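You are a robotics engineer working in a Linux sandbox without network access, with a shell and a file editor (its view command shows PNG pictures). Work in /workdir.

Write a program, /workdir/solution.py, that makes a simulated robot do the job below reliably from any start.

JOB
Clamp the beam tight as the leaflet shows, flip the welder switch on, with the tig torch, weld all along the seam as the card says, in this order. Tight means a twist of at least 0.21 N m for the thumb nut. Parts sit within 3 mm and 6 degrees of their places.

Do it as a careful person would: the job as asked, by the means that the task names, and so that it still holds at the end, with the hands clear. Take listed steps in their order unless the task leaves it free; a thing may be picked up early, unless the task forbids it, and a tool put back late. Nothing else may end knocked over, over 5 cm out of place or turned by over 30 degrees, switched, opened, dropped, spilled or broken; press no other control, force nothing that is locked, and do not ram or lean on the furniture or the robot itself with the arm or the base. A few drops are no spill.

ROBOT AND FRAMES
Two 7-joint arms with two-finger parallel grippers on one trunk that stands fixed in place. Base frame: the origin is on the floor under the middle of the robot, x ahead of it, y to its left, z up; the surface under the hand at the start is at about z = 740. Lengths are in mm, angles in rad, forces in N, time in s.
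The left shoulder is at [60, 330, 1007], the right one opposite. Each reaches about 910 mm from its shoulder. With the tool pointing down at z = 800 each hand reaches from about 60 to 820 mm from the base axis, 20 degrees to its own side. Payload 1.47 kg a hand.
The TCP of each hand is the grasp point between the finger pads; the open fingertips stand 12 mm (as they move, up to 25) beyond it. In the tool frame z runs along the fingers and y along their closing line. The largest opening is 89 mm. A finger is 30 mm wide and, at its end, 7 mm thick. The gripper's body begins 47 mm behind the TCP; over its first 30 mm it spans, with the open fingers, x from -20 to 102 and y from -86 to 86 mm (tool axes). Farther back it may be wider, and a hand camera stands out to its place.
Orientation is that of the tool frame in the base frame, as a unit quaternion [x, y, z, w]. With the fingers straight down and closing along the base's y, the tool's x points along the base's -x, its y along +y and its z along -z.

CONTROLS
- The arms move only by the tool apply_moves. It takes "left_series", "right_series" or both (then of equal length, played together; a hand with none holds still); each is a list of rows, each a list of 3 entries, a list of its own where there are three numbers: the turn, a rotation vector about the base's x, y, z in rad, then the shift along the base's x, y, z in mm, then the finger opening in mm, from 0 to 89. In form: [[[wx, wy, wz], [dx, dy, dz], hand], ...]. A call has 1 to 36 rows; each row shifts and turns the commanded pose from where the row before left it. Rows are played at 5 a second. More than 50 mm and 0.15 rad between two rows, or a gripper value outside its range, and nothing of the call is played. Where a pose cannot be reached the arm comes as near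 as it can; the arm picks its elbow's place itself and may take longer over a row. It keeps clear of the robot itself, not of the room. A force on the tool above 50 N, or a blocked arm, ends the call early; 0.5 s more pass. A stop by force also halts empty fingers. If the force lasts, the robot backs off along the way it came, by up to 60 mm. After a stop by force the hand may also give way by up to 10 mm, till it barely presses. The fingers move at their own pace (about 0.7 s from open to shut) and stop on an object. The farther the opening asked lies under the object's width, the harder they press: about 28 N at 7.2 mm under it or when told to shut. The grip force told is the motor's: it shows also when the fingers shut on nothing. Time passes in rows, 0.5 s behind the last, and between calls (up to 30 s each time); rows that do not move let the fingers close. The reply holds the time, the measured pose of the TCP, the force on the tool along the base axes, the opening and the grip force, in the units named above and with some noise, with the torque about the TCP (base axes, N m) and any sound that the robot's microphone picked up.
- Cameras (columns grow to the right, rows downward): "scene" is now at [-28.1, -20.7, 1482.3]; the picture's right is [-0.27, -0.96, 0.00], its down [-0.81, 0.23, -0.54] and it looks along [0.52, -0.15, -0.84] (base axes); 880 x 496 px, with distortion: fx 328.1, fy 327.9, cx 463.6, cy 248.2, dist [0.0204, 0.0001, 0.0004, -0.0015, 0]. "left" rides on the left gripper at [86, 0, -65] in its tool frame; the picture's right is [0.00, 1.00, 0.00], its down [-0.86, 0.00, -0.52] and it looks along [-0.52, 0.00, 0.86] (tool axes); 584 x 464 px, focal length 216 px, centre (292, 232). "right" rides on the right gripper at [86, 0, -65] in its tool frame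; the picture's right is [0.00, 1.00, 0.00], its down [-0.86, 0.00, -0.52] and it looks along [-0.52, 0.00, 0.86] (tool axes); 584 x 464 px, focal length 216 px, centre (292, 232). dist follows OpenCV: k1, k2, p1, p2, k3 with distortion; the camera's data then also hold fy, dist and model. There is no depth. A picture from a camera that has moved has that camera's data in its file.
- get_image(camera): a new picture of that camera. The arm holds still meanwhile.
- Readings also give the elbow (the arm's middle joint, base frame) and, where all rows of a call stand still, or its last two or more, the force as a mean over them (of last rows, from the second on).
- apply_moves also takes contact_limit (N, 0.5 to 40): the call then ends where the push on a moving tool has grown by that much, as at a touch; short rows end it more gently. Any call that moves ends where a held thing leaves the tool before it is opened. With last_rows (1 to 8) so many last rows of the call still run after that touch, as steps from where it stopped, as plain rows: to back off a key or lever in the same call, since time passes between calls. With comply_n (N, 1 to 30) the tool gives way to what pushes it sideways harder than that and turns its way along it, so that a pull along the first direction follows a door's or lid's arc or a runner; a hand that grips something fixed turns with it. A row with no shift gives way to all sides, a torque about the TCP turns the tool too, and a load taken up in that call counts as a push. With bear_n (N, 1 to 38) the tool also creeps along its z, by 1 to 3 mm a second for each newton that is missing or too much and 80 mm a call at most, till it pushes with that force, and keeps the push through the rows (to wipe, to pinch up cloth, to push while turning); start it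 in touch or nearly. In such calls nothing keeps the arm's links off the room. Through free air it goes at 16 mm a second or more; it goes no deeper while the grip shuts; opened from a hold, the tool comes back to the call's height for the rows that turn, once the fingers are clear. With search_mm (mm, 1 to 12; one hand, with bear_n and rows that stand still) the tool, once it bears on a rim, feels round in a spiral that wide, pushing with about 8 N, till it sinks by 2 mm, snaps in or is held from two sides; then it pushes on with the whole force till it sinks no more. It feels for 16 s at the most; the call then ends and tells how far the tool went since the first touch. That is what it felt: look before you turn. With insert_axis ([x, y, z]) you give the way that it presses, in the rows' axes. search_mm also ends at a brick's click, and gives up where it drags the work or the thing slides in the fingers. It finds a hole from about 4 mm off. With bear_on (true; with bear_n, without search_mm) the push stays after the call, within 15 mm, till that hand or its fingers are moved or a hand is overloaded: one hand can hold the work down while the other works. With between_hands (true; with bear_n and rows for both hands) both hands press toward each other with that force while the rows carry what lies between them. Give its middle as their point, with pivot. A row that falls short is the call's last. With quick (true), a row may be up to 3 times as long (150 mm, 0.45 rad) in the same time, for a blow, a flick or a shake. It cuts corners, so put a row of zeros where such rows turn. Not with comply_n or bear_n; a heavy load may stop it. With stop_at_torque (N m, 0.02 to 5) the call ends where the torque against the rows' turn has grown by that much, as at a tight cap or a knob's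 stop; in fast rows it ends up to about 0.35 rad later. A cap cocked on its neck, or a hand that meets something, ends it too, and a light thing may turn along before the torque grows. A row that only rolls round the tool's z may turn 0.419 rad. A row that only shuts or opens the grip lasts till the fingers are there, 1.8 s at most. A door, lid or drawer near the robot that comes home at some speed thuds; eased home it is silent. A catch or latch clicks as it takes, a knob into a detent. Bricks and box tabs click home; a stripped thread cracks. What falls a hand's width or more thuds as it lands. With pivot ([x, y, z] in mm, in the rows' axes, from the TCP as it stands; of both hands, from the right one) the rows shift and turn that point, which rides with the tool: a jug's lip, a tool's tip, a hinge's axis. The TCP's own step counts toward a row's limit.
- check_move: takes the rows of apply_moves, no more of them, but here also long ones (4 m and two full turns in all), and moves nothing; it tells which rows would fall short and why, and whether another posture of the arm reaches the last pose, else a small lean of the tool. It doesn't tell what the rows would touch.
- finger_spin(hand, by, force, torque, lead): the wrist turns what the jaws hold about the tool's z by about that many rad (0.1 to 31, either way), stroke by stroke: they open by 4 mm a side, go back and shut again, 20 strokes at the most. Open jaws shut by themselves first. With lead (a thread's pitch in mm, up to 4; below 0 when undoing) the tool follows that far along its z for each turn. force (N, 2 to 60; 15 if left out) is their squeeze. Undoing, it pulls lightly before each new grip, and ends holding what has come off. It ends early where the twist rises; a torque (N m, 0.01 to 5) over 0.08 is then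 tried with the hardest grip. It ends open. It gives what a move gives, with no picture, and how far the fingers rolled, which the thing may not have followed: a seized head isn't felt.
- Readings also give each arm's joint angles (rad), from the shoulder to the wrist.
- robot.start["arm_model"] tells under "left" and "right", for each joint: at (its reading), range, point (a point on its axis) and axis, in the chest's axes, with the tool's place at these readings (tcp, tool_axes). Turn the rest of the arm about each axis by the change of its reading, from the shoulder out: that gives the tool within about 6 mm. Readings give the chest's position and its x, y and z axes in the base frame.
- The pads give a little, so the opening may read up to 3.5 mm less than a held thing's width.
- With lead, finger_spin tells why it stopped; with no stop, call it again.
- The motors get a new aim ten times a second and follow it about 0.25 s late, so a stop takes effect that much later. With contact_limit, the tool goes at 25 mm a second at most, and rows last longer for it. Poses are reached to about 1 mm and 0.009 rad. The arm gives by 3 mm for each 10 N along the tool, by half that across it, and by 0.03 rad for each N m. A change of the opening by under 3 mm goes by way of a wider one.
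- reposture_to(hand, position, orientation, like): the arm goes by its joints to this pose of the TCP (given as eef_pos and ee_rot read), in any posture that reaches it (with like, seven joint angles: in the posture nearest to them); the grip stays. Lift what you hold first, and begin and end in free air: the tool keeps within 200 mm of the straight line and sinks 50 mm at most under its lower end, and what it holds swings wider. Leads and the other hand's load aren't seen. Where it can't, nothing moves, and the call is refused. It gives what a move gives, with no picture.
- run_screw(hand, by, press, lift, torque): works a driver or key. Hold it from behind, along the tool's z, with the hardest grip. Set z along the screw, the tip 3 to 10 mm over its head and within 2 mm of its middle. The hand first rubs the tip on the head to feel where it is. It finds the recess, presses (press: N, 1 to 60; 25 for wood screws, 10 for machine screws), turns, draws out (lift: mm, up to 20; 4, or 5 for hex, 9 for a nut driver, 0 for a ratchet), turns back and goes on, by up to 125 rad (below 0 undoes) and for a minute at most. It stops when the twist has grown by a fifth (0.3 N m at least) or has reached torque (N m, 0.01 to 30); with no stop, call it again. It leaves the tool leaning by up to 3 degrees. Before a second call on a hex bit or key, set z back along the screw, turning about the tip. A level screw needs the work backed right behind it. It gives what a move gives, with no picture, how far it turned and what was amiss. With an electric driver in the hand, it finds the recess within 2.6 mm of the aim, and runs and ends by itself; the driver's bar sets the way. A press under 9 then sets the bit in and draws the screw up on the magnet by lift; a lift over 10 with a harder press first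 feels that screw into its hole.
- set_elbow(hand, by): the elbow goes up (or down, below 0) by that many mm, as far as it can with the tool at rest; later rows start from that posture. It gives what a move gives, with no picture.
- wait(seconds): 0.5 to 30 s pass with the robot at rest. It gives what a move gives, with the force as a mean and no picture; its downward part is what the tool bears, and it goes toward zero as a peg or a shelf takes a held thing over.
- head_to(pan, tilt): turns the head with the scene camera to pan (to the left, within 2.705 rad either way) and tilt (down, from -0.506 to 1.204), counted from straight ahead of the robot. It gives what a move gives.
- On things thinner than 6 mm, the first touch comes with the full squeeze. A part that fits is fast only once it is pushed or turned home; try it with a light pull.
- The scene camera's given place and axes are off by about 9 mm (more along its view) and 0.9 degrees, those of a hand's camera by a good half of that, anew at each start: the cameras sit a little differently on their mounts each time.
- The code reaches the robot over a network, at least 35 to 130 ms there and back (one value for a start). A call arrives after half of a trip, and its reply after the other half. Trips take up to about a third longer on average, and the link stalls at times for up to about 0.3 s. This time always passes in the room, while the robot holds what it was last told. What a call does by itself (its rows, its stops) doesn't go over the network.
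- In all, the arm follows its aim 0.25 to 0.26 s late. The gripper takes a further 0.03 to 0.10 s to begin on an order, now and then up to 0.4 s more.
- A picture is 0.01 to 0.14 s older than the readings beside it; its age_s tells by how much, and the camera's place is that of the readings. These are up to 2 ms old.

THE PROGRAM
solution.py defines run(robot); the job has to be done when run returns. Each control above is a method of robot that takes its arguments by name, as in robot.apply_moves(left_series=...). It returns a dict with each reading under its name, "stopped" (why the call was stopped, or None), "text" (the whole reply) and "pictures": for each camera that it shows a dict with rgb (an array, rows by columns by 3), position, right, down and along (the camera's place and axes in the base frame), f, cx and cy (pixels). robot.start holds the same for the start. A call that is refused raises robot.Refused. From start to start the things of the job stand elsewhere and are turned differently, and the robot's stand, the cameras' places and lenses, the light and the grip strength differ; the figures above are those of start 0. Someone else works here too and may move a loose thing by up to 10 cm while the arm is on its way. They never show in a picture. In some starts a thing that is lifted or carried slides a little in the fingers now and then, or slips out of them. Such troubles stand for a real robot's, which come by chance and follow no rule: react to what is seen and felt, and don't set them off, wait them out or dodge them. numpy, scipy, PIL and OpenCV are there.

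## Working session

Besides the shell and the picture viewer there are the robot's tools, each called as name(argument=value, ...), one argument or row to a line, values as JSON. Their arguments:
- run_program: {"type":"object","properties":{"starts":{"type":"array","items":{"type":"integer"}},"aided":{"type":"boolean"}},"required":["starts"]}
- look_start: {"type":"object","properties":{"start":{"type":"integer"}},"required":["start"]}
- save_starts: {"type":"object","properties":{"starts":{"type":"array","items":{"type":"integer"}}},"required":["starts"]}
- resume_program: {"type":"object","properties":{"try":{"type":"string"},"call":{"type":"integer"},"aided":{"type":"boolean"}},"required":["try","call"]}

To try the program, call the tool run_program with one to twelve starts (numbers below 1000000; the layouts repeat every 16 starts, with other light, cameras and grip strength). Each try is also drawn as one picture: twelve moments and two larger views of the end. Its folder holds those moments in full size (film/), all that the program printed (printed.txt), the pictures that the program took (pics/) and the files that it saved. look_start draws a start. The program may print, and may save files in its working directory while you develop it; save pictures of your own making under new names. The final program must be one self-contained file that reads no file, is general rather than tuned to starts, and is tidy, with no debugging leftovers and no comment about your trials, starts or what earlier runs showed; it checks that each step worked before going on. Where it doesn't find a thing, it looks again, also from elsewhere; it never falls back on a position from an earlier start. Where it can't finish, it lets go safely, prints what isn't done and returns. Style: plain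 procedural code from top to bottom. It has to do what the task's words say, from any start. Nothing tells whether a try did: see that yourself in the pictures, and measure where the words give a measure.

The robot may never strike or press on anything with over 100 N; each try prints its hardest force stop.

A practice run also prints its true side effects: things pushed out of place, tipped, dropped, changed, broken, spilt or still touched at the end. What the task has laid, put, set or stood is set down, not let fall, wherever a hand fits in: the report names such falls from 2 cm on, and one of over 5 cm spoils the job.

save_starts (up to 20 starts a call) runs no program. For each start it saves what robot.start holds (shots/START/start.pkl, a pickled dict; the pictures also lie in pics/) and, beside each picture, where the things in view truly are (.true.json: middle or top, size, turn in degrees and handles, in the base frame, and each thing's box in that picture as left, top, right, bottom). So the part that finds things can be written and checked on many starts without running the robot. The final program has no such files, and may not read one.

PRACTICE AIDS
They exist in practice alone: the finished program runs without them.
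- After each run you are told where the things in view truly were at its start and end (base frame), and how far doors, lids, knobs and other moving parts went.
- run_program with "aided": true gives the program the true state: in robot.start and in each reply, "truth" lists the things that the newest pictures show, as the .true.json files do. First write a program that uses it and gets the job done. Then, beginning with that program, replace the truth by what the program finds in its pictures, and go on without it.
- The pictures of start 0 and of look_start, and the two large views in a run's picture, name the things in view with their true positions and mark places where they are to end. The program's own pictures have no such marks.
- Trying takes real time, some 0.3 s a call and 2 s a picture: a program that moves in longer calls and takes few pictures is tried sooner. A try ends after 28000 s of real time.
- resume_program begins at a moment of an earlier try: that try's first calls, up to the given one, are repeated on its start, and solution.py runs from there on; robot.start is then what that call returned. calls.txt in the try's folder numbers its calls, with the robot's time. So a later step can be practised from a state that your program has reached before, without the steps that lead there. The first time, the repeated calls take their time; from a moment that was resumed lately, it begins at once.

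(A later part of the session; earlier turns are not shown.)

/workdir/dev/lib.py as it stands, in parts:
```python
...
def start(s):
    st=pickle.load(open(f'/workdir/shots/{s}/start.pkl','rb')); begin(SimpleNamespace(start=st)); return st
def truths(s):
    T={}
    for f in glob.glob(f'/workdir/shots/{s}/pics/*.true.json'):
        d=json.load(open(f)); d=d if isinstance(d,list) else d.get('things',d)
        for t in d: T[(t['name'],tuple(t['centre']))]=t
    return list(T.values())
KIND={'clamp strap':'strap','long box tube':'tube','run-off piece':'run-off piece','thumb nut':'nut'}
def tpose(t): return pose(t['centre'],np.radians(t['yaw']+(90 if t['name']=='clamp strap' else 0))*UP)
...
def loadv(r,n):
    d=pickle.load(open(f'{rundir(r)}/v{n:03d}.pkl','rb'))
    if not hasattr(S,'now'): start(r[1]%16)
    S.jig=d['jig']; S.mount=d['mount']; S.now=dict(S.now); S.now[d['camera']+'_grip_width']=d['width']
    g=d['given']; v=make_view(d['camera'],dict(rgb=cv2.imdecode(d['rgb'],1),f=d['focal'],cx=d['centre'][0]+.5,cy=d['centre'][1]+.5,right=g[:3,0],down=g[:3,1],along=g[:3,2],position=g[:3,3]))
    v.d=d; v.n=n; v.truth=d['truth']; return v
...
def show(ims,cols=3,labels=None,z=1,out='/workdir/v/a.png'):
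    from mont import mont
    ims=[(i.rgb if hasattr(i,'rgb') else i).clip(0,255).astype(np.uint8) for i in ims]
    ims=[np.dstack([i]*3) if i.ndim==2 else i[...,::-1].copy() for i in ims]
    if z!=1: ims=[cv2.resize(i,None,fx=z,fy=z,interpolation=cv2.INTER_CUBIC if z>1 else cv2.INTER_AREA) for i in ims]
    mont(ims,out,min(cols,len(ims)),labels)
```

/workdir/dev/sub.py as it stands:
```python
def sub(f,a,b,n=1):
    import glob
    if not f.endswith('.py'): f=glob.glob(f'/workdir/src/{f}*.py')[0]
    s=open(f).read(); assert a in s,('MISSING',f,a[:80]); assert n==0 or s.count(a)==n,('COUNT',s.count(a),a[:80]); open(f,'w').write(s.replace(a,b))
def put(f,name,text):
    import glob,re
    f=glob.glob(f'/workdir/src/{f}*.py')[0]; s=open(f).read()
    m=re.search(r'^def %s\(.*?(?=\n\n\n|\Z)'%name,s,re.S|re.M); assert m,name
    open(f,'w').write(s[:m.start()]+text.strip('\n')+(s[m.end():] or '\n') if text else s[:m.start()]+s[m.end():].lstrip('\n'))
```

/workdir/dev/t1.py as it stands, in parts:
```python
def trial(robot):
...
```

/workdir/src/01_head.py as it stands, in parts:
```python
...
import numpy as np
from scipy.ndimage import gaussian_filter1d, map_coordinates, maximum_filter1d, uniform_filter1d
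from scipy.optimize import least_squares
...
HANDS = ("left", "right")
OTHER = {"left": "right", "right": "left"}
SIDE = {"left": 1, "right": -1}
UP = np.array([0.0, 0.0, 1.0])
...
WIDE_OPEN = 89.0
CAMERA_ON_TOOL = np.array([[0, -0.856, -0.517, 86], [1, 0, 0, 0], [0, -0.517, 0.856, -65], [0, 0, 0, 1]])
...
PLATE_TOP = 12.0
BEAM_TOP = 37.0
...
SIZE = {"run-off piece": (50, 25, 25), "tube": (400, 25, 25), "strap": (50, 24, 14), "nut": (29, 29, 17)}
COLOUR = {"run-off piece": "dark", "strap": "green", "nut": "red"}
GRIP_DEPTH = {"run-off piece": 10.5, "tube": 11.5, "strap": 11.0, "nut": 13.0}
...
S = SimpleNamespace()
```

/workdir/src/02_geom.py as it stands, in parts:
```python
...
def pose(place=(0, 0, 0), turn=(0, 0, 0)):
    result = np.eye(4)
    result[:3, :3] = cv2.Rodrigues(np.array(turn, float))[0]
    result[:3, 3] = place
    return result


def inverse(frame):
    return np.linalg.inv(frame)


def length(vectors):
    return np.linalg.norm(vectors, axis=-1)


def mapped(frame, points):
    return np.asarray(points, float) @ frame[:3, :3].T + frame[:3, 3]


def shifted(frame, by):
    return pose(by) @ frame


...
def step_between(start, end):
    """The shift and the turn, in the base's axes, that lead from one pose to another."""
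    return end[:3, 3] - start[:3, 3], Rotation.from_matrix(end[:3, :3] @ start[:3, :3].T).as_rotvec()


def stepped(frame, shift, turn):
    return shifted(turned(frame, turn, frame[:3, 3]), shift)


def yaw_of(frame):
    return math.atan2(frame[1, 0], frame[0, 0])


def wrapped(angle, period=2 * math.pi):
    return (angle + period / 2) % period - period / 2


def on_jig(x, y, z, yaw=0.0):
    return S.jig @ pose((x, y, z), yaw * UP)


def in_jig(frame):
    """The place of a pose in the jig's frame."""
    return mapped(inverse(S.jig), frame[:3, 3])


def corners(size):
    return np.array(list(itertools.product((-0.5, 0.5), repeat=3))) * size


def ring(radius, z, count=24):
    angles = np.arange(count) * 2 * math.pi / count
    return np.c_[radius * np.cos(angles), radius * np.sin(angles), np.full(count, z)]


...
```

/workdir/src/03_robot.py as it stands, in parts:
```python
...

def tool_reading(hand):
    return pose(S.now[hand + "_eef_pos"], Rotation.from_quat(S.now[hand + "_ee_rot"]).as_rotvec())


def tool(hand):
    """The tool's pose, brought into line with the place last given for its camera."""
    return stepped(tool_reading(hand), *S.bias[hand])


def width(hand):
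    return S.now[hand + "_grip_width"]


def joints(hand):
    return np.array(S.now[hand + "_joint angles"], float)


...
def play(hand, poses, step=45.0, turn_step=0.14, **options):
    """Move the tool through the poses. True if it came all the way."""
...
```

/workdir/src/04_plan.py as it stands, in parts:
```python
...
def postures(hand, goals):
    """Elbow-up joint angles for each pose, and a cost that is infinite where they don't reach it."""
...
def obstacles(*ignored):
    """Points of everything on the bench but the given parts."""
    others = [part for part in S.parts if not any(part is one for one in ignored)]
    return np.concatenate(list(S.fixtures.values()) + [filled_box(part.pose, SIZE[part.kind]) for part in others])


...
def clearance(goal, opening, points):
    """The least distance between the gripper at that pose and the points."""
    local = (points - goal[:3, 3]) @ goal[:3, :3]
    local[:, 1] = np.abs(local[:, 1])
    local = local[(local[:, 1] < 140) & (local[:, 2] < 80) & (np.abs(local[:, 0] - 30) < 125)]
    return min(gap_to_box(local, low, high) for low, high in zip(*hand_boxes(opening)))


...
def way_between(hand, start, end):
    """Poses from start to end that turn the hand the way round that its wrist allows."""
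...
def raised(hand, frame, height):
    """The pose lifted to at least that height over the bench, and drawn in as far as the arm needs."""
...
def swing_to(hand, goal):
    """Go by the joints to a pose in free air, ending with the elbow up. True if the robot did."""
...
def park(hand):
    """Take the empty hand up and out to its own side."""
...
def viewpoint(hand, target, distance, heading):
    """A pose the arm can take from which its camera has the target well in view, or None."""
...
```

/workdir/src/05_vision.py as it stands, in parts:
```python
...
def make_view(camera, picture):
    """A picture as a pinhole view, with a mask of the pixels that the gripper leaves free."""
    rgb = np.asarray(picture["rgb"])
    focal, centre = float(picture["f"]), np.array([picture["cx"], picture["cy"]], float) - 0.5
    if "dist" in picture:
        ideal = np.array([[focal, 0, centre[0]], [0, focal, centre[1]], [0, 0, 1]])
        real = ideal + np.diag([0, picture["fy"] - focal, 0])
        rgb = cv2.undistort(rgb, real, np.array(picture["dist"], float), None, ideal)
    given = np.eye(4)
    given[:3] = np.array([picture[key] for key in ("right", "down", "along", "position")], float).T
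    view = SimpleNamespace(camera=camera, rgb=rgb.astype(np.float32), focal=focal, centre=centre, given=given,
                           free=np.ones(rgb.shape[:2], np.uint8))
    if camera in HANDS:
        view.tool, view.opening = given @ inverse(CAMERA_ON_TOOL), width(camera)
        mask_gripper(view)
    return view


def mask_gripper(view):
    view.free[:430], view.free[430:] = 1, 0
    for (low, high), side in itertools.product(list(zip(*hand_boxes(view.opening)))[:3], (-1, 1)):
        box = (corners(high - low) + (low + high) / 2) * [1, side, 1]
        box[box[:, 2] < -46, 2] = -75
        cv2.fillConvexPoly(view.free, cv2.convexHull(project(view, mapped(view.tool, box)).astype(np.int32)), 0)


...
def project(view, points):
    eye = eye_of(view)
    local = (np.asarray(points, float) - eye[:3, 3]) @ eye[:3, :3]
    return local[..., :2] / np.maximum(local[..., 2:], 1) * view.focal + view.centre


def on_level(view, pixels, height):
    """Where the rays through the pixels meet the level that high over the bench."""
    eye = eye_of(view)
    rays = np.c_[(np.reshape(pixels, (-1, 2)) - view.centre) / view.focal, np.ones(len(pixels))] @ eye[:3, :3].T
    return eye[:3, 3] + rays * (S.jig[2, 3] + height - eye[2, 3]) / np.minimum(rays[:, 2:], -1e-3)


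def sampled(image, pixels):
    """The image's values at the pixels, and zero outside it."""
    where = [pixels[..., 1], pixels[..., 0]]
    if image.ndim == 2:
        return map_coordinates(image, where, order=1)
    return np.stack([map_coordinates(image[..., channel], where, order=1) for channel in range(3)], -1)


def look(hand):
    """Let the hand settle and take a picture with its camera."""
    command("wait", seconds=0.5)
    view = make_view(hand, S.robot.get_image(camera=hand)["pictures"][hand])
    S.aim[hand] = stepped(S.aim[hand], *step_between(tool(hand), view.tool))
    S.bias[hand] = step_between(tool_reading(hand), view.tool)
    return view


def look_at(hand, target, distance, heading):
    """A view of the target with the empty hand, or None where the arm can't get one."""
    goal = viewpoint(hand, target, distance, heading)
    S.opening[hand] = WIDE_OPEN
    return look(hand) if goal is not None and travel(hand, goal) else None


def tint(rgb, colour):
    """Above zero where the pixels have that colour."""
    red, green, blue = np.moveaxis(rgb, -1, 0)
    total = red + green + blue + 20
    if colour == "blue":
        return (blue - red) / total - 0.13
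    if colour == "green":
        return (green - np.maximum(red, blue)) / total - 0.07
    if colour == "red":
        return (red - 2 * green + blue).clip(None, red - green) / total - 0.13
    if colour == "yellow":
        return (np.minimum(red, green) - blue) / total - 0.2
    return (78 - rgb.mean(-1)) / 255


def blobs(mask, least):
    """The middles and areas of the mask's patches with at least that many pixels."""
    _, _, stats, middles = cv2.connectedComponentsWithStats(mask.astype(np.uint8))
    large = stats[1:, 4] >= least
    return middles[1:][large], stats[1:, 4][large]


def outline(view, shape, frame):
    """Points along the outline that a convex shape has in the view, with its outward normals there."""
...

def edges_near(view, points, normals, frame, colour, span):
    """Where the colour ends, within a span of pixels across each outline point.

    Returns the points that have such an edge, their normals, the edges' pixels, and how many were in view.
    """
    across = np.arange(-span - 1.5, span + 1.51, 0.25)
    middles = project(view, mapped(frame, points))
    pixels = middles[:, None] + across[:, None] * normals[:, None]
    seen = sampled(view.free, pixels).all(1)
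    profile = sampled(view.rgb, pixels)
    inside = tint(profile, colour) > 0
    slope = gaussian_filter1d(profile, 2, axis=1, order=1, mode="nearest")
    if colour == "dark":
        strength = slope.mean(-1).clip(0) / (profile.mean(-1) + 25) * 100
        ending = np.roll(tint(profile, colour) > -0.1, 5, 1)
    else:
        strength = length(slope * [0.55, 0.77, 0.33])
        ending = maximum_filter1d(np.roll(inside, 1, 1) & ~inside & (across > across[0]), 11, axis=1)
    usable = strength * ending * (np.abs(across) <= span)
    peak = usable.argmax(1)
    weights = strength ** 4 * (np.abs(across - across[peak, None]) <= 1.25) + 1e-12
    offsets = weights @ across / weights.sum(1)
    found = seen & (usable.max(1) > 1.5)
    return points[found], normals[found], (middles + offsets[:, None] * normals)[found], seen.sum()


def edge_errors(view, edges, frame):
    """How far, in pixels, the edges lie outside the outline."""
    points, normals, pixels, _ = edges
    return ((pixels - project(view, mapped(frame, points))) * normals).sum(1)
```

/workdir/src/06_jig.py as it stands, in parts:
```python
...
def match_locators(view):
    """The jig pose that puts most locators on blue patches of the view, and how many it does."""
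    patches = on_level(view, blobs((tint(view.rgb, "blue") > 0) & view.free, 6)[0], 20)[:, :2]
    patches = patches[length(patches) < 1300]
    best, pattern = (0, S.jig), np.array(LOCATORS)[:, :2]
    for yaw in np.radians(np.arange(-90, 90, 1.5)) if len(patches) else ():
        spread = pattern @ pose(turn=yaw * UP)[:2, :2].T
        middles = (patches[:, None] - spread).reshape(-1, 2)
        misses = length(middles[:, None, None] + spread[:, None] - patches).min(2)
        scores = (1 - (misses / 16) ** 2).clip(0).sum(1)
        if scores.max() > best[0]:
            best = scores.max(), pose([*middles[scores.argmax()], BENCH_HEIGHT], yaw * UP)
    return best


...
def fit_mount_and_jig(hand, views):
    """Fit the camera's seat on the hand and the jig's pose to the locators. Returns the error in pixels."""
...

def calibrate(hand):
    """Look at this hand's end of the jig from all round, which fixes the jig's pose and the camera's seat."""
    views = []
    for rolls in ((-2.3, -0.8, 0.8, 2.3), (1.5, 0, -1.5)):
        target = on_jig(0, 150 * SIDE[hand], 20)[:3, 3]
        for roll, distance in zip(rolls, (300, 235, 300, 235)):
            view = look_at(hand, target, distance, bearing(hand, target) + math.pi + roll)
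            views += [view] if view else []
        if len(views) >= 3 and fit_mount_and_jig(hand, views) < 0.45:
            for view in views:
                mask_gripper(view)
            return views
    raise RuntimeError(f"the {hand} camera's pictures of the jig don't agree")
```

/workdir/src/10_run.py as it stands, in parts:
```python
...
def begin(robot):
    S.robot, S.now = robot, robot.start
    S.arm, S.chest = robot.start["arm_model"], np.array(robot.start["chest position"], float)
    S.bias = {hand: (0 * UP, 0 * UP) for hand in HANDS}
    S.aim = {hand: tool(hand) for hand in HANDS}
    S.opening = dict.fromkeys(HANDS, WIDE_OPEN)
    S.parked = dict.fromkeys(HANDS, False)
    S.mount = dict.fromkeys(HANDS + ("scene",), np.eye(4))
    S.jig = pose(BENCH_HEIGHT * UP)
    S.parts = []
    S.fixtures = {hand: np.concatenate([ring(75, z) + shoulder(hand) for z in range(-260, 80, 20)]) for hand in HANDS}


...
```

View /workdir/v/a.png

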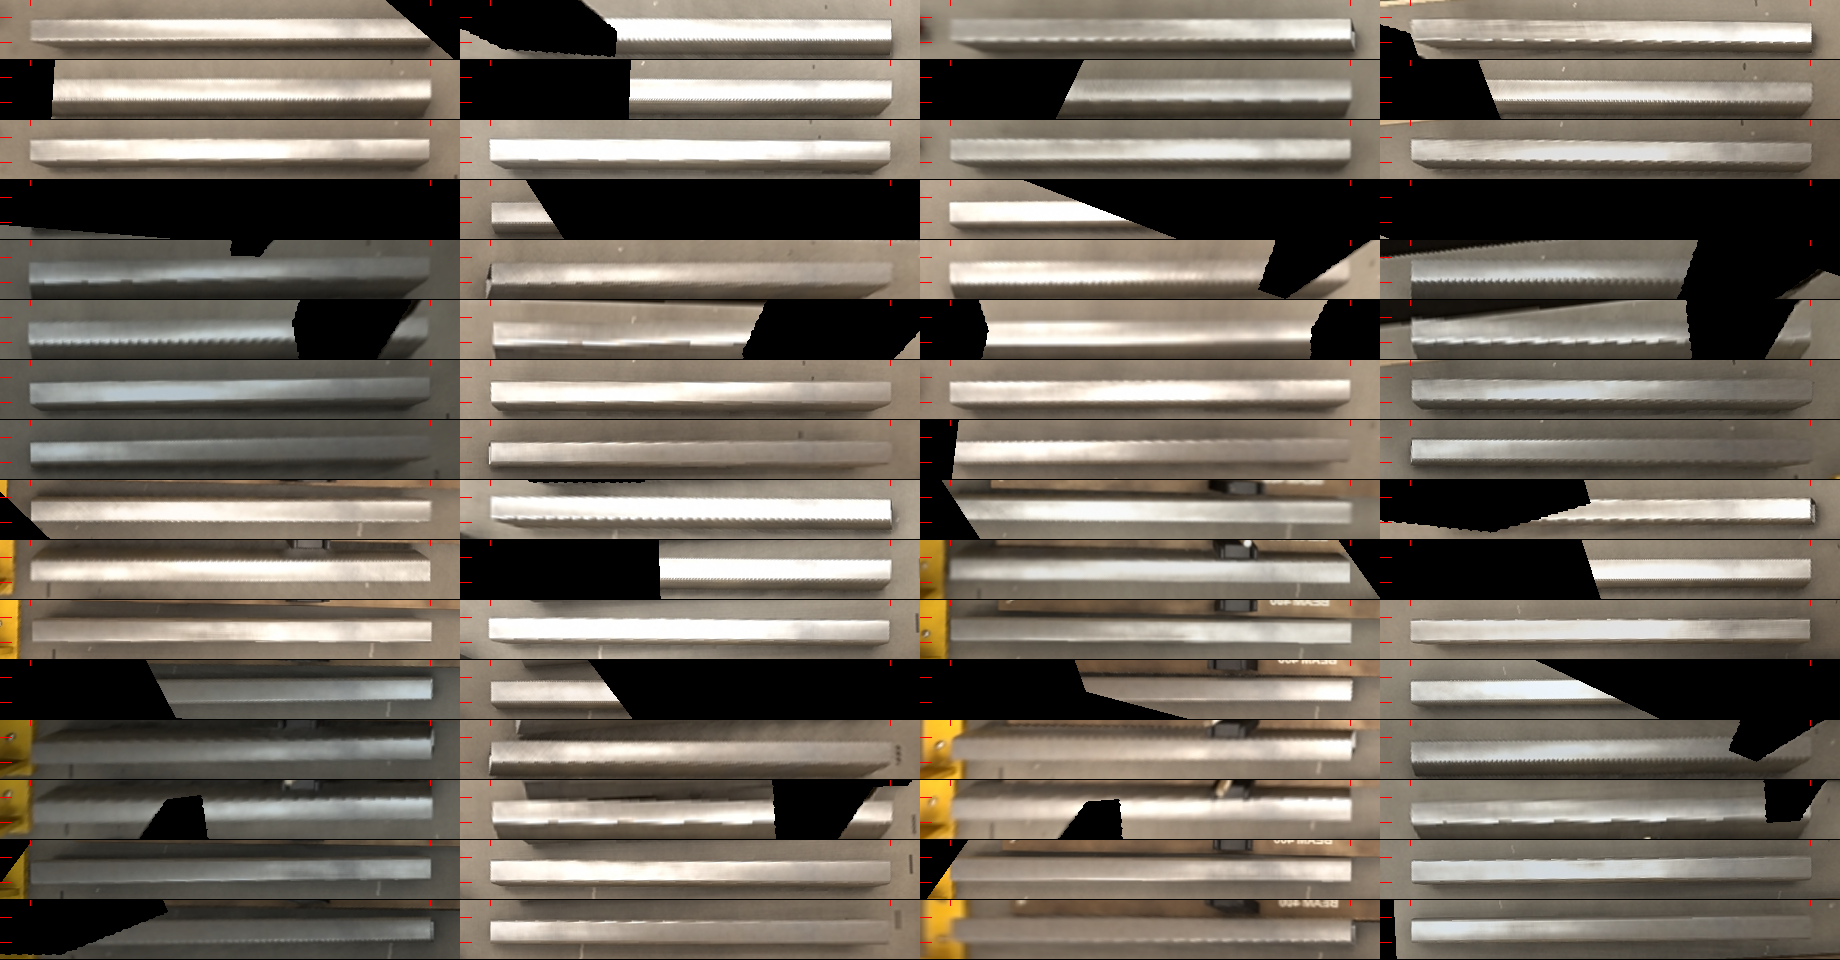

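```bash
cd /workdir/dev && python3 - <<'E'
from sub import *
put('03','tool_reading','')
put('03','tool','''
def tool_reading(hand):
    return pose(S.now[hand + "_eef_pos"], Rotation.from_quat(S.now[hand + "_ee_rot"]).as_rotvec())


def tool(hand):
    """The tool's pose, its axes brought into line with those last given for its camera."""
    return stepped(tool_reading(hand), 0 * UP, S.bias[hand])
''')
sub('05','''    given = np.eye(4)
    given[:3] = np.array([picture[key] for key in ("right", "down", "along", "position")], float).T
''','''    given = np.eye(4)
    given[:3] = np.array([picture[key] for key in ("right", "down", "along", "position")], float).T
    if camera in HANDS:
        given[:3, 3] += tool_reading(camera)[:3, 3] - (given @ inverse(CAMERA_ON_TOOL))[:3, 3]
''')
sub('05',"S.bias[hand] = step_between(tool_reading(hand), view.tool)","S.bias[hand] = step_between(tool_reading(hand), view.tool)[1]")
sub('10',"S.bias = {hand: (0 * UP, 0 * UP) for hand in HANDS}","S.bias = dict.fromkeys(HANDS, 0 * UP)")
sub('lib.py',"    g=d['given'];","    g=d['given']; S.now[d['camera']+'_eef_pos']=d.get('tool',g)[:3,3];")
sub('05','''    if colour == "dark":
        strength = slope.mean(-1).clip(0) / (profile.mean(-1) + 25) * 100
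        ending = np.roll(tint(profile, colour) > -0.1, 5, 1)
    else:
        strength = length(slope * [0.55, 0.77, 0.33])
        ending = maximum_filter1d(np.roll(inside, 1, 1) & ~inside & (across > across[0]), 11, axis=1)
    usable = strength * ending * (np.abs(across) <= span)
''','''    if colour in ("dark", "bright"):
        rise = slope.mean(-1) / (profile.mean(-1) + 40) * 150
        strength, ending = (rise if colour == "dark" else -rise).clip(0), True
    else:
        inside = tint(profile, colour) > 0
        strength = length(slope * [0.55, 0.77, 0.33])
        ending = maximum_filter1d(np.roll(inside, 1, 1) & ~inside & (across > across[0]), 11, axis=1)
    usable = strength * ending * (np.abs(across) <= span)
''')
sub('05','''    inside = tint(profile, colour) > 0
    slope =''','''    slope =''')
sub('05','''    if colour == "yellow":
        return (np.minimum(red, green) - blue) / total - 0.2
    return (78 - rgb.mean(-1)) / 255
''','''    return (np.minimum(red, green) - blue) / total - 0.2


def mask_of(view, colour):
    """The free pixels that have that colour; dark ones are well under the grey of their surroundings."""
    if colour != "dark":
        return (tint(view.rgb, colour) > 0) & view.free
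    grey = view.rgb.max(2).astype(np.uint8)
    return cv2.morphologyEx((grey < 0.7 * cv2.medianBlur(grey, 121)) & view.free, cv2.MORPH_OPEN, np.ones((3, 3)))
''')
sub('06','(tint(view.rgb, "blue") > 0) & view.free','mask_of(view, "blue")',2)
put('06','calibrate','''
def calibrate(hand):
    """Look at this hand's half of the jig from all round, which fixes the jig's pose and the camera's seat."""
    side, views = SIDE[hand], []
    first = ((0, 190 * side, 240, 0), (-70, 290 * side, 290, -side * math.pi / 2),
             (0, 60 * side, 240, side * math.pi / 2), (130 * side, 60 * side, 310, math.pi))
    further = ((0, 200 * side, 260, math.pi), (0, 80 * side, 260, 0), (0, 160 * side, 300, side * math.pi / 2))
    for stations in (first, further):
        for x, y, distance, heading in stations:
            views += look_at(hand, on_jig(x, y, 20)[:3, 3], distance, yaw_of(S.jig) + heading)
        if len(views) >= 4 and fit_mount_and_jig(hand, views) < 0.45:
            for view in views:
                mask_gripper(view)
            return views
    raise RuntimeError(f"the {hand} camera's pictures of the jig don't agree")
''')
put('05','look_at','''
def look_at(hand, target, distance, heading):
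    """A list with one view of the target from the empty hand; empty where the arm can't get one."""
    goal = viewpoint(hand, target, distance, heading)
    return [look(hand)] if goal is not None and travel(hand, goal, WIDE_OPEN) else []
''')
put('04','travel','''
def travel(hand, goal, opening):
    """Take the empty hand to a pose over the bench, where it has that opening. True if it got there."""
    park(OTHER[hand])
    was_parked, S.parked[hand] = S.parked[hand], False
    direct, points = way_between(hand, S.aim[hand], goal), obstacles()
    if (not was_parked and len(direct) <= 12 and abs(joints(hand)[2]) < 0.6 and np.isfinite(postures(hand, direct)[1]).all()
            and min(clearance(frame, gap, points) for frame in direct for gap in (width(hand), opening)) > 15):
        S.opening[hand] = opening
        if play(hand, direct):
            return True
    height = 340 if was_parked else 190
    play(hand, [raised(hand, S.aim[hand], height)])
    above = raised(hand, goal, height)
    S.opening[hand] = opening
    return (swing_to(hand, above) or play(hand, way_between(hand, S.aim[hand], above))) and play(hand, [goal])
''')
E
cat > ../src/07_find.py <<'E'
# ---------------------------------------------------------------- finding the parts

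def shape_of(kind):
    """Corners of the convex shape whose outline is looked for. Of a tube it is the bright top."""
    if kind == "tube":
        return corners((400, 21, 0)) + 12.5 * UP
    if kind == "nut":
        return np.concatenate([ring(14.4, -8.5), ring(14.4, 8.5)])
    if kind == "strap":
        return corners(SIZE[kind])
    return np.concatenate([corners(size) for size in ((50, 25, 20), (50, 23.5, 23.5), (50, 20, 25))])


def fit_outline(views, shape, colour, place, spreads, spans):
    """Fit a shape to the edges of its colour. place(values) gives its pose, and spreads how far they may go.

    Returns the values, and the share of the outline in view that has an edge on it.
    """
    values, spreads = np.zeros(len(spreads) + 1), np.append(spreads, 0.15)

    def errors(trial, found):
        frame = place(trial[:-1])
        return np.concatenate([edge_errors(view, edges, frame) - trial[-1] for view, edges in found] + [trial / spreads])

    for span in spans:
        frame = place(values[:-1])
        found = [(view, edges_near(view, *outline(view, shape, frame), frame, colour, span)) for view in views]
        result = least_squares(errors, values, args=(found,), loss="cauchy", f_scale=span / 4, x_scale=spreads, max_nfev=12)
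        values = result.x
    in_view = sum(edges[3] for _, edges in found)
    return values[:-1], (np.abs(result.fun[:-len(values)]) < 0.9).sum() / max(in_view, 25)


def fit_part(views, kind, guess, spans=(5, 3, 2)):
    """The pose near the guess, at its height, that fits the views best, and how well it does (0 to 1)."""
    def place(values):
        return stepped(guess, [values[0], values[1], 0], values[2] * UP)

    views = [view for view in views if sampled(view.free, project(view, guess[None, :3, 3]))[0]]
    views = sorted(views, key=lambda view: length(view.given[:3, 3] - guess[:3, 3]))[:4]
    if not views:
        return guess, 0.0
    spreads = (15, 15, 0.01 if kind == "nut" else 1)
    values, score = fit_outline(views, shape_of(kind), COLOUR[kind], place, spreads, spans)
    return place(values), score


def on_bench(places):
    """Whether the places lie on the stretch of bench round the jig, in front of the leaflet and the card."""
    local = mapped(inverse(S.jig), places)
    return (local[..., 0] > -275) & (local[..., 0] < 235) & (np.abs(local[..., 1]) < 590)


def ground_height(place):
    """How high over the bench a loose part would rest at that place."""
    x, y, _ = np.abs(mapped(inverse(S.jig), place))
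    if x < 26 and y < 226 and sum(part.kind == "tube" and part.done for part in S.parts) == 2:
        return BEAM_TOP
    return PLATE_TOP if x < 72 and y < 245 else 0.0


def tube_guesses(views):
    """Poses of long bright bands in the views, laid together on the level of a lying tube's top."""
    cell, middle = 3.0, 180
    steps = (np.arange(2 * middle + 1) - middle) * cell
    grid = mapped(S.jig, np.stack(np.meshgrid(steps, steps, [25.0]), -1)[:, :, 0])
    total, weight = np.zeros(grid.shape[:2]), np.full(grid.shape[:2], 1e-3)
    for view in views:
        pixels = project(view, grid)
        seen = sampled(view.free, pixels).astype(float)
        shade = np.log(sampled(cv2.blur(view.rgb[..., 2], (2, 2)), pixels + 0.5) + 30)
        shade -= cv2.blur(shade * seen, (31, 31)) / (cv2.blur(seen, (31, 31)) + 1e-6)
        trust = seen * on_bench(grid) * (300 / length(grid - view.given[:3, 3])).clip(0, 1.3) ** 4
        total, weight = total + trust * shade, weight + trust
    bands = []
    for degrees in range(-90, 90, 2):
        swing = cv2.getRotationMatrix2D((middle, middle), degrees, 1)
        shade = cv2.warpAffine((total / weight).astype(np.float32), swing, weight.shape)
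        top, flank = cv2.blur(shade, (5, 5)), cv2.blur(shade, (5, 1))
        ridge = (top - np.maximum(np.roll(flank, 5, 0), np.roll(flank, -5, 0))).clip(-0.1, 0.15)
        band = uniform_filter1d(ridge, 133, axis=1)
        for line, column in np.argwhere((band == cv2.dilate(band, np.ones((15, 151)))) & (band > 0.06)):
            x, y = (cv2.invertAffineTransform(swing) @ [column, line, 1] - middle) * cell
            bands.append((band[line, column], on_jig(x, y, 12.5, math.radians(degrees))))
    return distinct(bands, "tube")[:4]


def small_part_guesses(views, kind):
    """Poses for the patches of the part's colour that have about the right size."""
    shape, guesses = shape_of(kind), []
    for view in views:
        for middle, area in zip(*blobs(mask_of(view, COLOUR[kind]), 30)):
            for level in (BEAM_TOP, PLATE_TOP, 0.0):
                place = on_level(view, [middle], level + SIZE[kind][2] / 2)[0]
                expected = cv2.contourArea(cv2.convexHull(project(view, shape + place).astype(np.float32)))
                if on_bench(place) and ground_height(place) == level and 0.4 * expected < area < 2 * expected:
                    guesses.append((area, pose(place)))
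    yaws = [0] if kind == "nut" else np.arange(4) * math.pi / 4
    return [guess @ pose(turn=yaw * UP) for guess in distinct(guesses, kind) for yaw in yaws]


def overlap(one, other, kind):
    """Whether two poses are too near each other to be those of two parts."""
    offset = mapped(inverse(one), other[:3, 3])
    return abs(offset[1]) < 20 and abs(offset[0]) < max(20, SIZE[kind][0] / 2)


def distinct(scored, kind):
    """The poses of (score, pose) pairs, best first, without those that overlap a better one."""
    kept = []
    for _, frame in sorted(scored, key=lambda pair: -pair[0]):
        if not any(overlap(other, frame, kind) for other in kept):
            kept.append(frame)
    return kept


def sightings(views, kind):
    """The poses of the parts of that kind that the views show, best first."""
    guesses = tube_guesses(views) if kind == "tube" else small_part_guesses(views, kind)
    fits = [fit_part(views, kind, guess) for guess in guesses]
    return distinct([(score, frame) for frame, score in fits if score > 0.6], kind)
E
sed -i 's/COLOUR = {"run-off piece": "dark", /COLOUR = {"run-off piece": "dark", "tube": "bright", /' ../src/01_head.py
cat > tfind.py <<'E'
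from lib import *
def err(f,T,kind):
    t=min(T,key=lambda t:length(t[:2,3]-f[:2,3])); d=mapped(inverse(t),f[:3,3]); return np.r_[d[:2],0 if kind=='nut' else np.degrees(wrapped(yaw_of(f)-yaw_of(t),np.pi))]
if __name__=='__main__':
  for s in (0,1,8,10,11,12):
    st=start(s); V={n:loadv((11,s),n) for n in range(1,20)}
    fit_mount_and_jig('right',[V[n] for n in [3,4,5,6,7,8,10]]); fit_mount_and_jig('left',[V[n] for n in range(11,20)]); [mask_gripper(v) for v in V.values()]
    for ns in eval(sys.argv[1]):
      vs=[V[n] for n in ns]
      for kind in SIZE:
        t=time.time(); T=[tpose(t) for t in truths(s) if KIND.get(t['name'])==kind]
        G=tube_guesses(vs) if kind=='tube' else small_part_guesses(vs,kind); F=[fit_part(vs,kind,g) for g in G]
        K=distinct([(sc,f) for f,sc in F],kind); t=time.time()-t
        print(s,kind[:5],'%.1fs'%t,*['%.2f%s'%([sc for f,sc in F if f is k][0],np.round(err(k,T,kind),1) if length(err(k,T,kind)[:2])<30 else 'X%s'%in_jig(k).astype(int)) for k in K[:4]])
E
python3 tfind.py '[(3,8,10,11,12,15,16)]'
```

```text
0 run-o 2.0s 0.90[-1.7  1.  -0.5] 0.83[-1.1 -0.4  0.5] 0.44X[-74  62  12] 0.42X[65  1 24]
0 tube 0.5s 0.89[-0.5 -0.5 -0.7] 0.72[ 0.9  0.6 -0.4] 0.68X[-233  534   12] 0.23X[230 359  12]
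0 strap 0.3s 0.93[ 1.2 -1.9 -1.2] 0.87[-0.6  0.4  0.4] 0.17X[ 214 -456    7]
0 nut 0.1s 0.64[0.5 1.9 0. ] 0.61[1.  1.6 0. ] 0.57X[ -93 -515    8] 0.15X[ -59 -440    8]
1 run-o 2.5s 0.99[-0.6 -0.8  0.1] 0.95[-0.6  0.2 -0.1] 0.44X[-167  104   12] 0.43X[-169   13   12]
1 tube 0.5s 0.86[-1.  -0.3 -0.4] 0.81[-0.9  0.4 -0.4] 0.15X[-217 -193   12]
1 strap 0.2s 0.90[0.4 0.3 0.1] 0.82[ 0.5 -0.2 -0. ]
1 nut 0.1s 0.78[-0.8 -1.2  0. ] 0.68[-1.   0.1  0. ] 0.52X[ -98 -512    8]
8 run-o 1.7s 0.93[ 0.5  1.4 -0.4] 0.92[-0.7  0.1 -0.1] 0.41X[65  2 24] 0.37X[-67  40  24]
8 tube 0.5s 0.69[-0.1  1.4 -0.5] 0.60[-0.  0. -0.] 0.33X[-233  534   12] 0.19X[-235  120   12]
8 strap 0.2s 0.86[-0.  -1.1  0.2] 0.78[-0.2 -0.1  0.1]
8 nut 0.1s 0.66[-1.  -1.5  0. ] 0.63[-2.3  0.3  0. ] 0.52X[ -96 -511    8] 0.11X[ -58 -437    8]
10 run-o 1.7s 0.99[0.5 1.3 0.3] 0.96[0.9 1.  0.9] 0.45X[ -83 -121   12] 0.36X[-98 146  12]
10 tube 0.5s 0.87[ 0.2 -0.2 -0.5] 0.85[0.6 1.3 0.2] 0.17X[224 342  12] 0.16X[-235 -189   12]
10 strap 0.2s 0.92[ 0.6  0.2 -0.2] 0.89[ 1.1  0.5 -0.2]
10 nut 0.1s 0.76[-0.3  1.3  0. ] 0.72[ 0.7 -1.   0. ] 0.38X[-103 -505    8]
11 run-o 2.5s 0.99[ 1.2  0.  -0.5] 0.98[0.5 0.3 0.3] 0.40X[65  3 24] 0.33X[-102  112   12]
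11 tube 0.4s 0.84[0.3 0.3 0.2] 0.82[0.1 1.3 0.5] 0.19X[88  6 12] 0.08X[220 444  12]
11 strap 0.2s 0.90[ 0.1 -0.8 -0.1] 0.86[ 0.1 -0.9  0.5]
11 nut 0.1s 0.72[-3.9  1.1  0. ] 0.71[ 2.5 -0.8  0. ] 0.36X[ -98 -503    8] 0.14X[ -55 -439    8]
12 run-o 2.6s 0.94[-0.1 -1.   0.2] 0.88[-0.8  0.2  0. ] 0.41X[ -71 -381   12] 0.35X[-153   -9   12]
12 tube 0.5s 0.90[0.1 0.1 0.1] 0.85[ 0.2 -1.3  0.1] 0.17X[221 294  12] 0.15X[-226 -101   12]
12 strap 0.3s 0.87[ 0.8 -0.5  0. ] 0.86[-0.2 -0.5  0.5]
12 nut 0.1s 0.74[-0.4  0.6  0. ] 0.57[-0.1  2.1  0. ] 0.11X[ -57 -438    8]
```

```bash
cd /workdir/dev && python3 - <<'E'
from sub import *
put('05','edges_near','''
def edges_near(view, points, normals, frame, colour, span):
    """Where the colour ends, within a span of pixels across each outline point.

    Returns the points that have such an edge, their normals, the edges' pixels, and how many were in view.
    """
    across = np.arange(-span - 1.5, span + 1.51, 0.25)
    middles = project(view, mapped(frame, points))
    pixels = middles[:, None] + across[:, None] * normals[:, None]
    seen = sampled(view.free, pixels).all(1)
    profile = sampled(view.rgb, pixels)
    if colour in ("dark", "bright"):
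        level = np.log(profile.mean(-1) + 40) * (1 if colour == "bright" else -1)
    else:
        level = 2 * tint(profile, colour).clip(-0.12, 0.14)
    strength = (-gaussian_filter1d(level, 2, axis=1, order=1, mode="nearest")).clip(0) * 100
    peak = (strength * (np.abs(across) <= span)).argmax(1)
    weights = strength ** 3 * (np.abs(across - across[peak, None]) <= 1.5) + 1e-12
    offsets = weights @ across / weights.sum(1)
    found = seen & (strength[np.arange(len(peak)), peak] > 1)
    return points[found], normals[found], (middles + offsets[:, None] * normals)[found], seen.sum()
''')
sub('01','maximum_filter1d, ','')
sub('07','np.append(spreads, 0.15)','np.append(spreads, 0.5)')
sub('07','''            bands.append((band[line, column], on_jig(x, y, 12.5, math.radians(degrees))))
''','''            guess = on_jig(x, y, 12.5, math.radians(degrees))
            if on_bench(mapped(guess, corners((340, 0, 0)))).all():
                bands.append((band[line, column], guess))
''')
E
python3 tfind.py '[(3,8,10,11,12,15,16)]' | grep -v run-o; python3 - <<'E'
from lib import *
for s in (0,8,12):
    start(s); V={n:loadv((11,s),n) for n in range(1,20)}
    for h,ns in(('right',[3,4,5,6,7,8,10]),('left',[11,12,13,14,15,16,18,19])):
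        e=fit_mount_and_jig(h,[V[n] for n in ns]); print(s,h,len(ns),round(e,2),S.jig[:3,3],round(yaw_of(S.jig)*1e3,1),S.mount[h][:3,3])
E
```

```text
0 tube 0.5s 0.82[-0.1 -0.3 -0.7] 0.74[ 0.9  0.6 -0.4] 0.43X[223 355  12] 0.21X[-236  138   12]
0 strap 0.3s 0.88[ 1.5 -2.4 -1.8] 0.83[-0.8  0.7 -0.2] 0.22X[ 212 -457    7]
0 nut 0.1s 0.67[0.6 2.  0. ] 0.56[0.4 3.2 0. ] 0.46X[ -92 -518    8] 0.07X[ -55 -461    8]
1 tube 0.5s 0.76[-0.1  1.  -0.4] 0.71[-0.3  0.  -0.4] 0.28X[-86 -33  12] 0.10X[-232 -196   12]
1 strap 0.2s 0.98[0.2 0.4 0.5] 0.97[ 0.7 -0.4 -0.2]
1 nut 0.1s 0.81[-0.5 -1.1  0. ] 0.65[-1.2  0.4  0. ] 0.41X[ -97 -509    8]
8 tube 0.5s 0.64[ 0.3  1.8 -0.6] 0.59[-0.4 -0.1 -0. ] 0.28X[200 345  12] 0.19X[-234  117   12]
8 strap 0.2s 0.91[ 0.3 -1.2  0.6] 0.80[-0.3 -0.3  0.3]
8 nut 0.1s 0.70[-2.2 -0.1  0. ] 0.68[-0.9 -1.3  0. ] 0.42X[ -94 -510    8] 0.15X[ -62 -442    8]
10 tube 0.5s 0.83[0.7 1.7 0.1] 0.81[ 0.5  0.1 -0.5] 0.24X[-212  251   12] 0.12X[-243 -315   12]
10 strap 0.2s 0.97[1.1 0.4 0. ] 0.92[0.7 0.1 0.1]
10 nut 0.1s 0.75[-0.6 -0.1  0. ] 0.74[ 1.  -0.7  0. ] 0.40X[ -99 -506    8]
11 tube 0.5s 0.76[-0.2  1.9  0.5] 0.74[0.6 0.7 0.2] 0.16X[94 11 12] 0.13X[228 248  12]
11 strap 0.2s 0.90[ 0.2 -1.1 -0.1] 0.88[ 0.3 -1.1 -0.3]
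11 nut 0.1s 0.76[-3.1  1.2  0. ] 0.76[ 2.2 -0.9  0. ] 0.52X[-100 -509    8] 0.12X[ -54 -439    8]
12 tube 0.5s 0.87[0.3 0.4 0.1] 0.85[-1.6 -2.   0. ] 0.17X[221 295  12] 0.14X[-224 -100   12]
12 strap 0.2s 0.99[-0.  -0.3 -0. ] 0.65[ 1.1 -0.6  0.1]
12 nut 0.1s 0.75[-0.7  0.7  0. ] 0.70[0.2 2.2 0. ] 0.12X[ -55 -439    8]
0 right 7 0.27 [ 514.28 -219.19  739.99] -0.6 [ 2.11  2.38 -3.62]
0 left 8 0.23 [ 515.29 -219.01  739.56] 0.2 [ 2.81 -3.41  6.16]
8 right 7 0.28 [ 514.4  -119.31  739.99] 0.8 [-3.37  2.37 -3.21]
8 left 8 0.24 [ 515.64 -118.89  740.02] 1.0 [ 1.02 -2.45  6.16]
12 right 7 0.21 [765.79  30.4  738.4 ] -1.1 [-0.92 -3.29  0.18]
12 left 8 0.18 [764.65  29.54 741.05] 0.3 [-5.28  5.76 -2.69]
```

```bash
cd /workdir/dev && cat >> lib.py <<'E'
def overlay(v,shape,T,colour=None,r=30,z=6,span=2,img=None,c=None):
    c=(project(v,T[:3,3]) if c is None else np.array(c)).round().astype(int); im=cv2.getRectSubPix((v.rgb if img is None else img).clip(0,255).astype(np.uint8),(2*r+1,2*r+1),(float(c[0]),float(c[1])))
    im=cv2.resize(im,None,fx=z,fy=z,interpolation=cv2.INTER_NEAREST if z>3 else cv2.INTER_CUBIC); f=lambda p:tuple(((p-c+r+.5)*z).astype(int).tolist())
    if shape is not None:
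        P,N=outline(v,shape,T) if not isinstance(shape,tuple) else shape
        for p in project(v,mapped(T,P)): cv2.circle(im,f(p),1,(0,255,255),-1)
        if colour:
            for p in edges_near(v,P,N,T,colour,span)[2]: cv2.circle(im,f(p),1,(255,255,0),-1)
    return im
E
python3 - <<'E'
from lib import *
ims=[]
for s in (11,0):
    st=start(s); V={n:loadv((11,s),n) for n in range(1,20)}; fit_mount_and_jig('left',[V[n] for n in range(11,20)]); [mask_gripper(v) for v in V.values()]
    for t in [t for t in truths(s) if t['name']=='thumb nut']:
        T=shifted(tpose(t),.5*UP)
        for n in (12,16,17):
            ims.append(overlay(V[n],shape_of('nut'),T,'red',24,6)); f,sc=fit_part([V[n]],'nut',T); print(s,n,f[:2,3]-T[:2,3],round(sc,2),end='; ')
        print()
show(ims,6)
E
```

```text
11 12 [-1.52  3.43] 0.8; 11 16 [-1.65  1.16] 0.86; 11 17 [-0.32  0.94] 1.0; 
11 12 [-0.15  2.48] 0.78; 11 16 [-0.47  0.52] 0.88; 11 17 [1.18 0.41] 0.88; 
0 12 [0. 0.] 0.0; 0 16 [-1.25  0.46] 0.81; 0 17 [-0.09  0.53] 0.94; 
0 12 [-0.21  2.66] 0.79; 0 16 [-0.39  0.12] 0.87; 0 17 [0.44 0.12] 1.0; 
```

View /workdir/v/a.png

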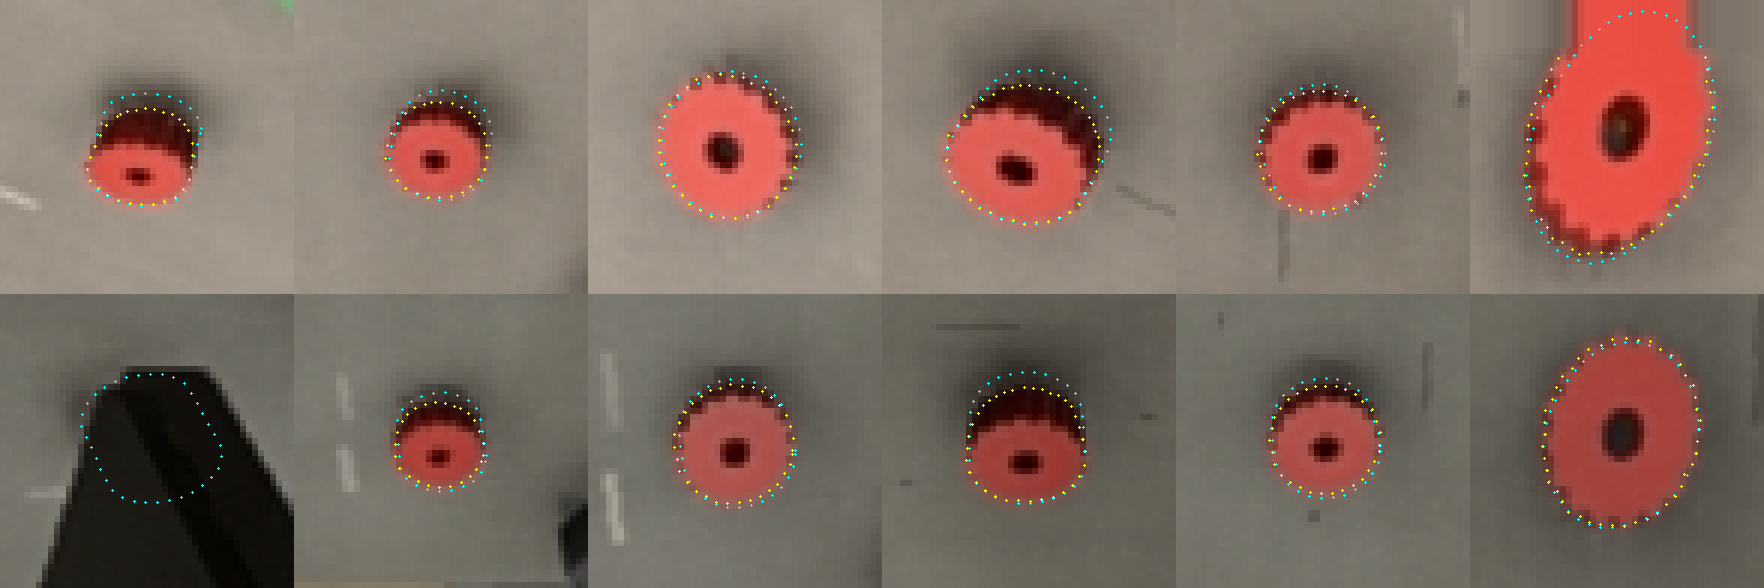

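```bash
cd /workdir/dev && python3 - <<'E'
from sub import *
sub('07','ring(14.4, -8.5)','ring(14.4, -4.3)')
E
python3 - <<'E'
from lib import *
import lib
tint_edges=lib.edges_near
def lum_edges(view, points, normals, frame, colour, span):
    across = np.arange(-span - 1.5, span + 1.51, 0.25)
    middles = project(view, mapped(frame, points)); pixels = middles[:, None] + across[:, None] * normals[:, None]
    seen = sampled(view.free, pixels).all(1); profile = sampled(view.rgb, pixels)
    ok=(tint(profile[:,0],colour)>0)&(tint(profile[:,-1],colour)<0)
    if MODE=='lin': profile=(profile/255)**2.2*255
    st=length(gaussian_filter1d(profile,2,axis=1,order=1,mode='nearest')*[.55,.77,.33])
    if MODE=='chr': st=(-gaussian_filter1d(profile[...,2]-profile[...,0],2,axis=1,order=1,mode='nearest')).clip(0)
    peak=(st*(abs(across)<=span)).argmax(1); w=st**3*(abs(across-across[peak,None])<=1.5)+1e-12; off=w@across/w.sum(1); f=seen&ok
    return points[f],normals[f],(middles+off[:,None]*normals)[f],seen.sum()
def hole(v,P):
    u=project(v,P)
    if not sampled(v.free,u+np.array([[-12,-12],[12,12],[12,-12],[-12,12]])).all() or length(v.given[:3,3]-P)>380: return None
    X,Y=np.meshgrid(*[np.arange(-9,9.1,.5)]*2); P=P.copy()
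    for _ in range(3):
        g=sampled(v.rgb[...,0],project(v,P+np.dstack([X,Y,0*X]))); m=np.hypot(X,Y)<8; w=(np.percentile(g[m],80)*.85-g).clip(0,40)*m; P[:2]+=[(w*X).sum()/w.sum(),(w*Y).sum()/w.sum()]
    return project(v,P)
for MODE in('tint','lum','lin','chr'):
    lib.edges_near=tint_edges if MODE=='tint' else lum_edges; out=[]; es=[]
    for s in (0,1,8,10,11,12):
        start(s); V={n:loadv((11,s),n) for n in range(11,20)}; es.append(fit_mount_and_jig('left',list(V.values()))); [mask_gripper(v) for v in V.values()]
        for t in [t for t in truths(s) if t['name']=='thumb nut']:
            P=np.array(t['centre'])+[0,0,9]; O=[(v,hole(v,P)) for v in V.values()]; O=[o for o in O if o[1] is not None]
            r=least_squares(lambda x:np.concatenate([project(v,x)-u for v,u in O]),P,loss='soft_l1',f_scale=.2); out.append(r.x[2]-S.jig[2,3])
    print(MODE,np.array(out),np.mean(out).round(2),np.std(out).round(2),np.array(es))
E
```

```text
tint [16.94 16.8  16.15 16.06 16.13 16.22 16.88 15.79 17.27 16.48 16.21 16.17] 16.42 0.43 [0.23 0.22 0.25 0.19 0.21 0.17]
lum [17.66 17.62 17.05 17.11 17.   16.22 16.94 16.71 17.22 17.32 16.9  17.04] 17.07 0.37 [0.21 0.2  0.24 0.2  0.21 0.24]
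lin [18.2  18.19 17.46 17.57 17.59 16.16 16.97 17.17 17.22 17.79 17.49 17.22] 17.42 0.53 [0.35 0.29 0.34 0.29 0.29 0.37]
chr [16.94 16.78 16.24 16.19 16.16 17.12 16.88 15.8  18.78 16.47 16.25 16.61] 16.69 0.73 [0.24 0.2  0.24 0.18 0.22 0.15]
```

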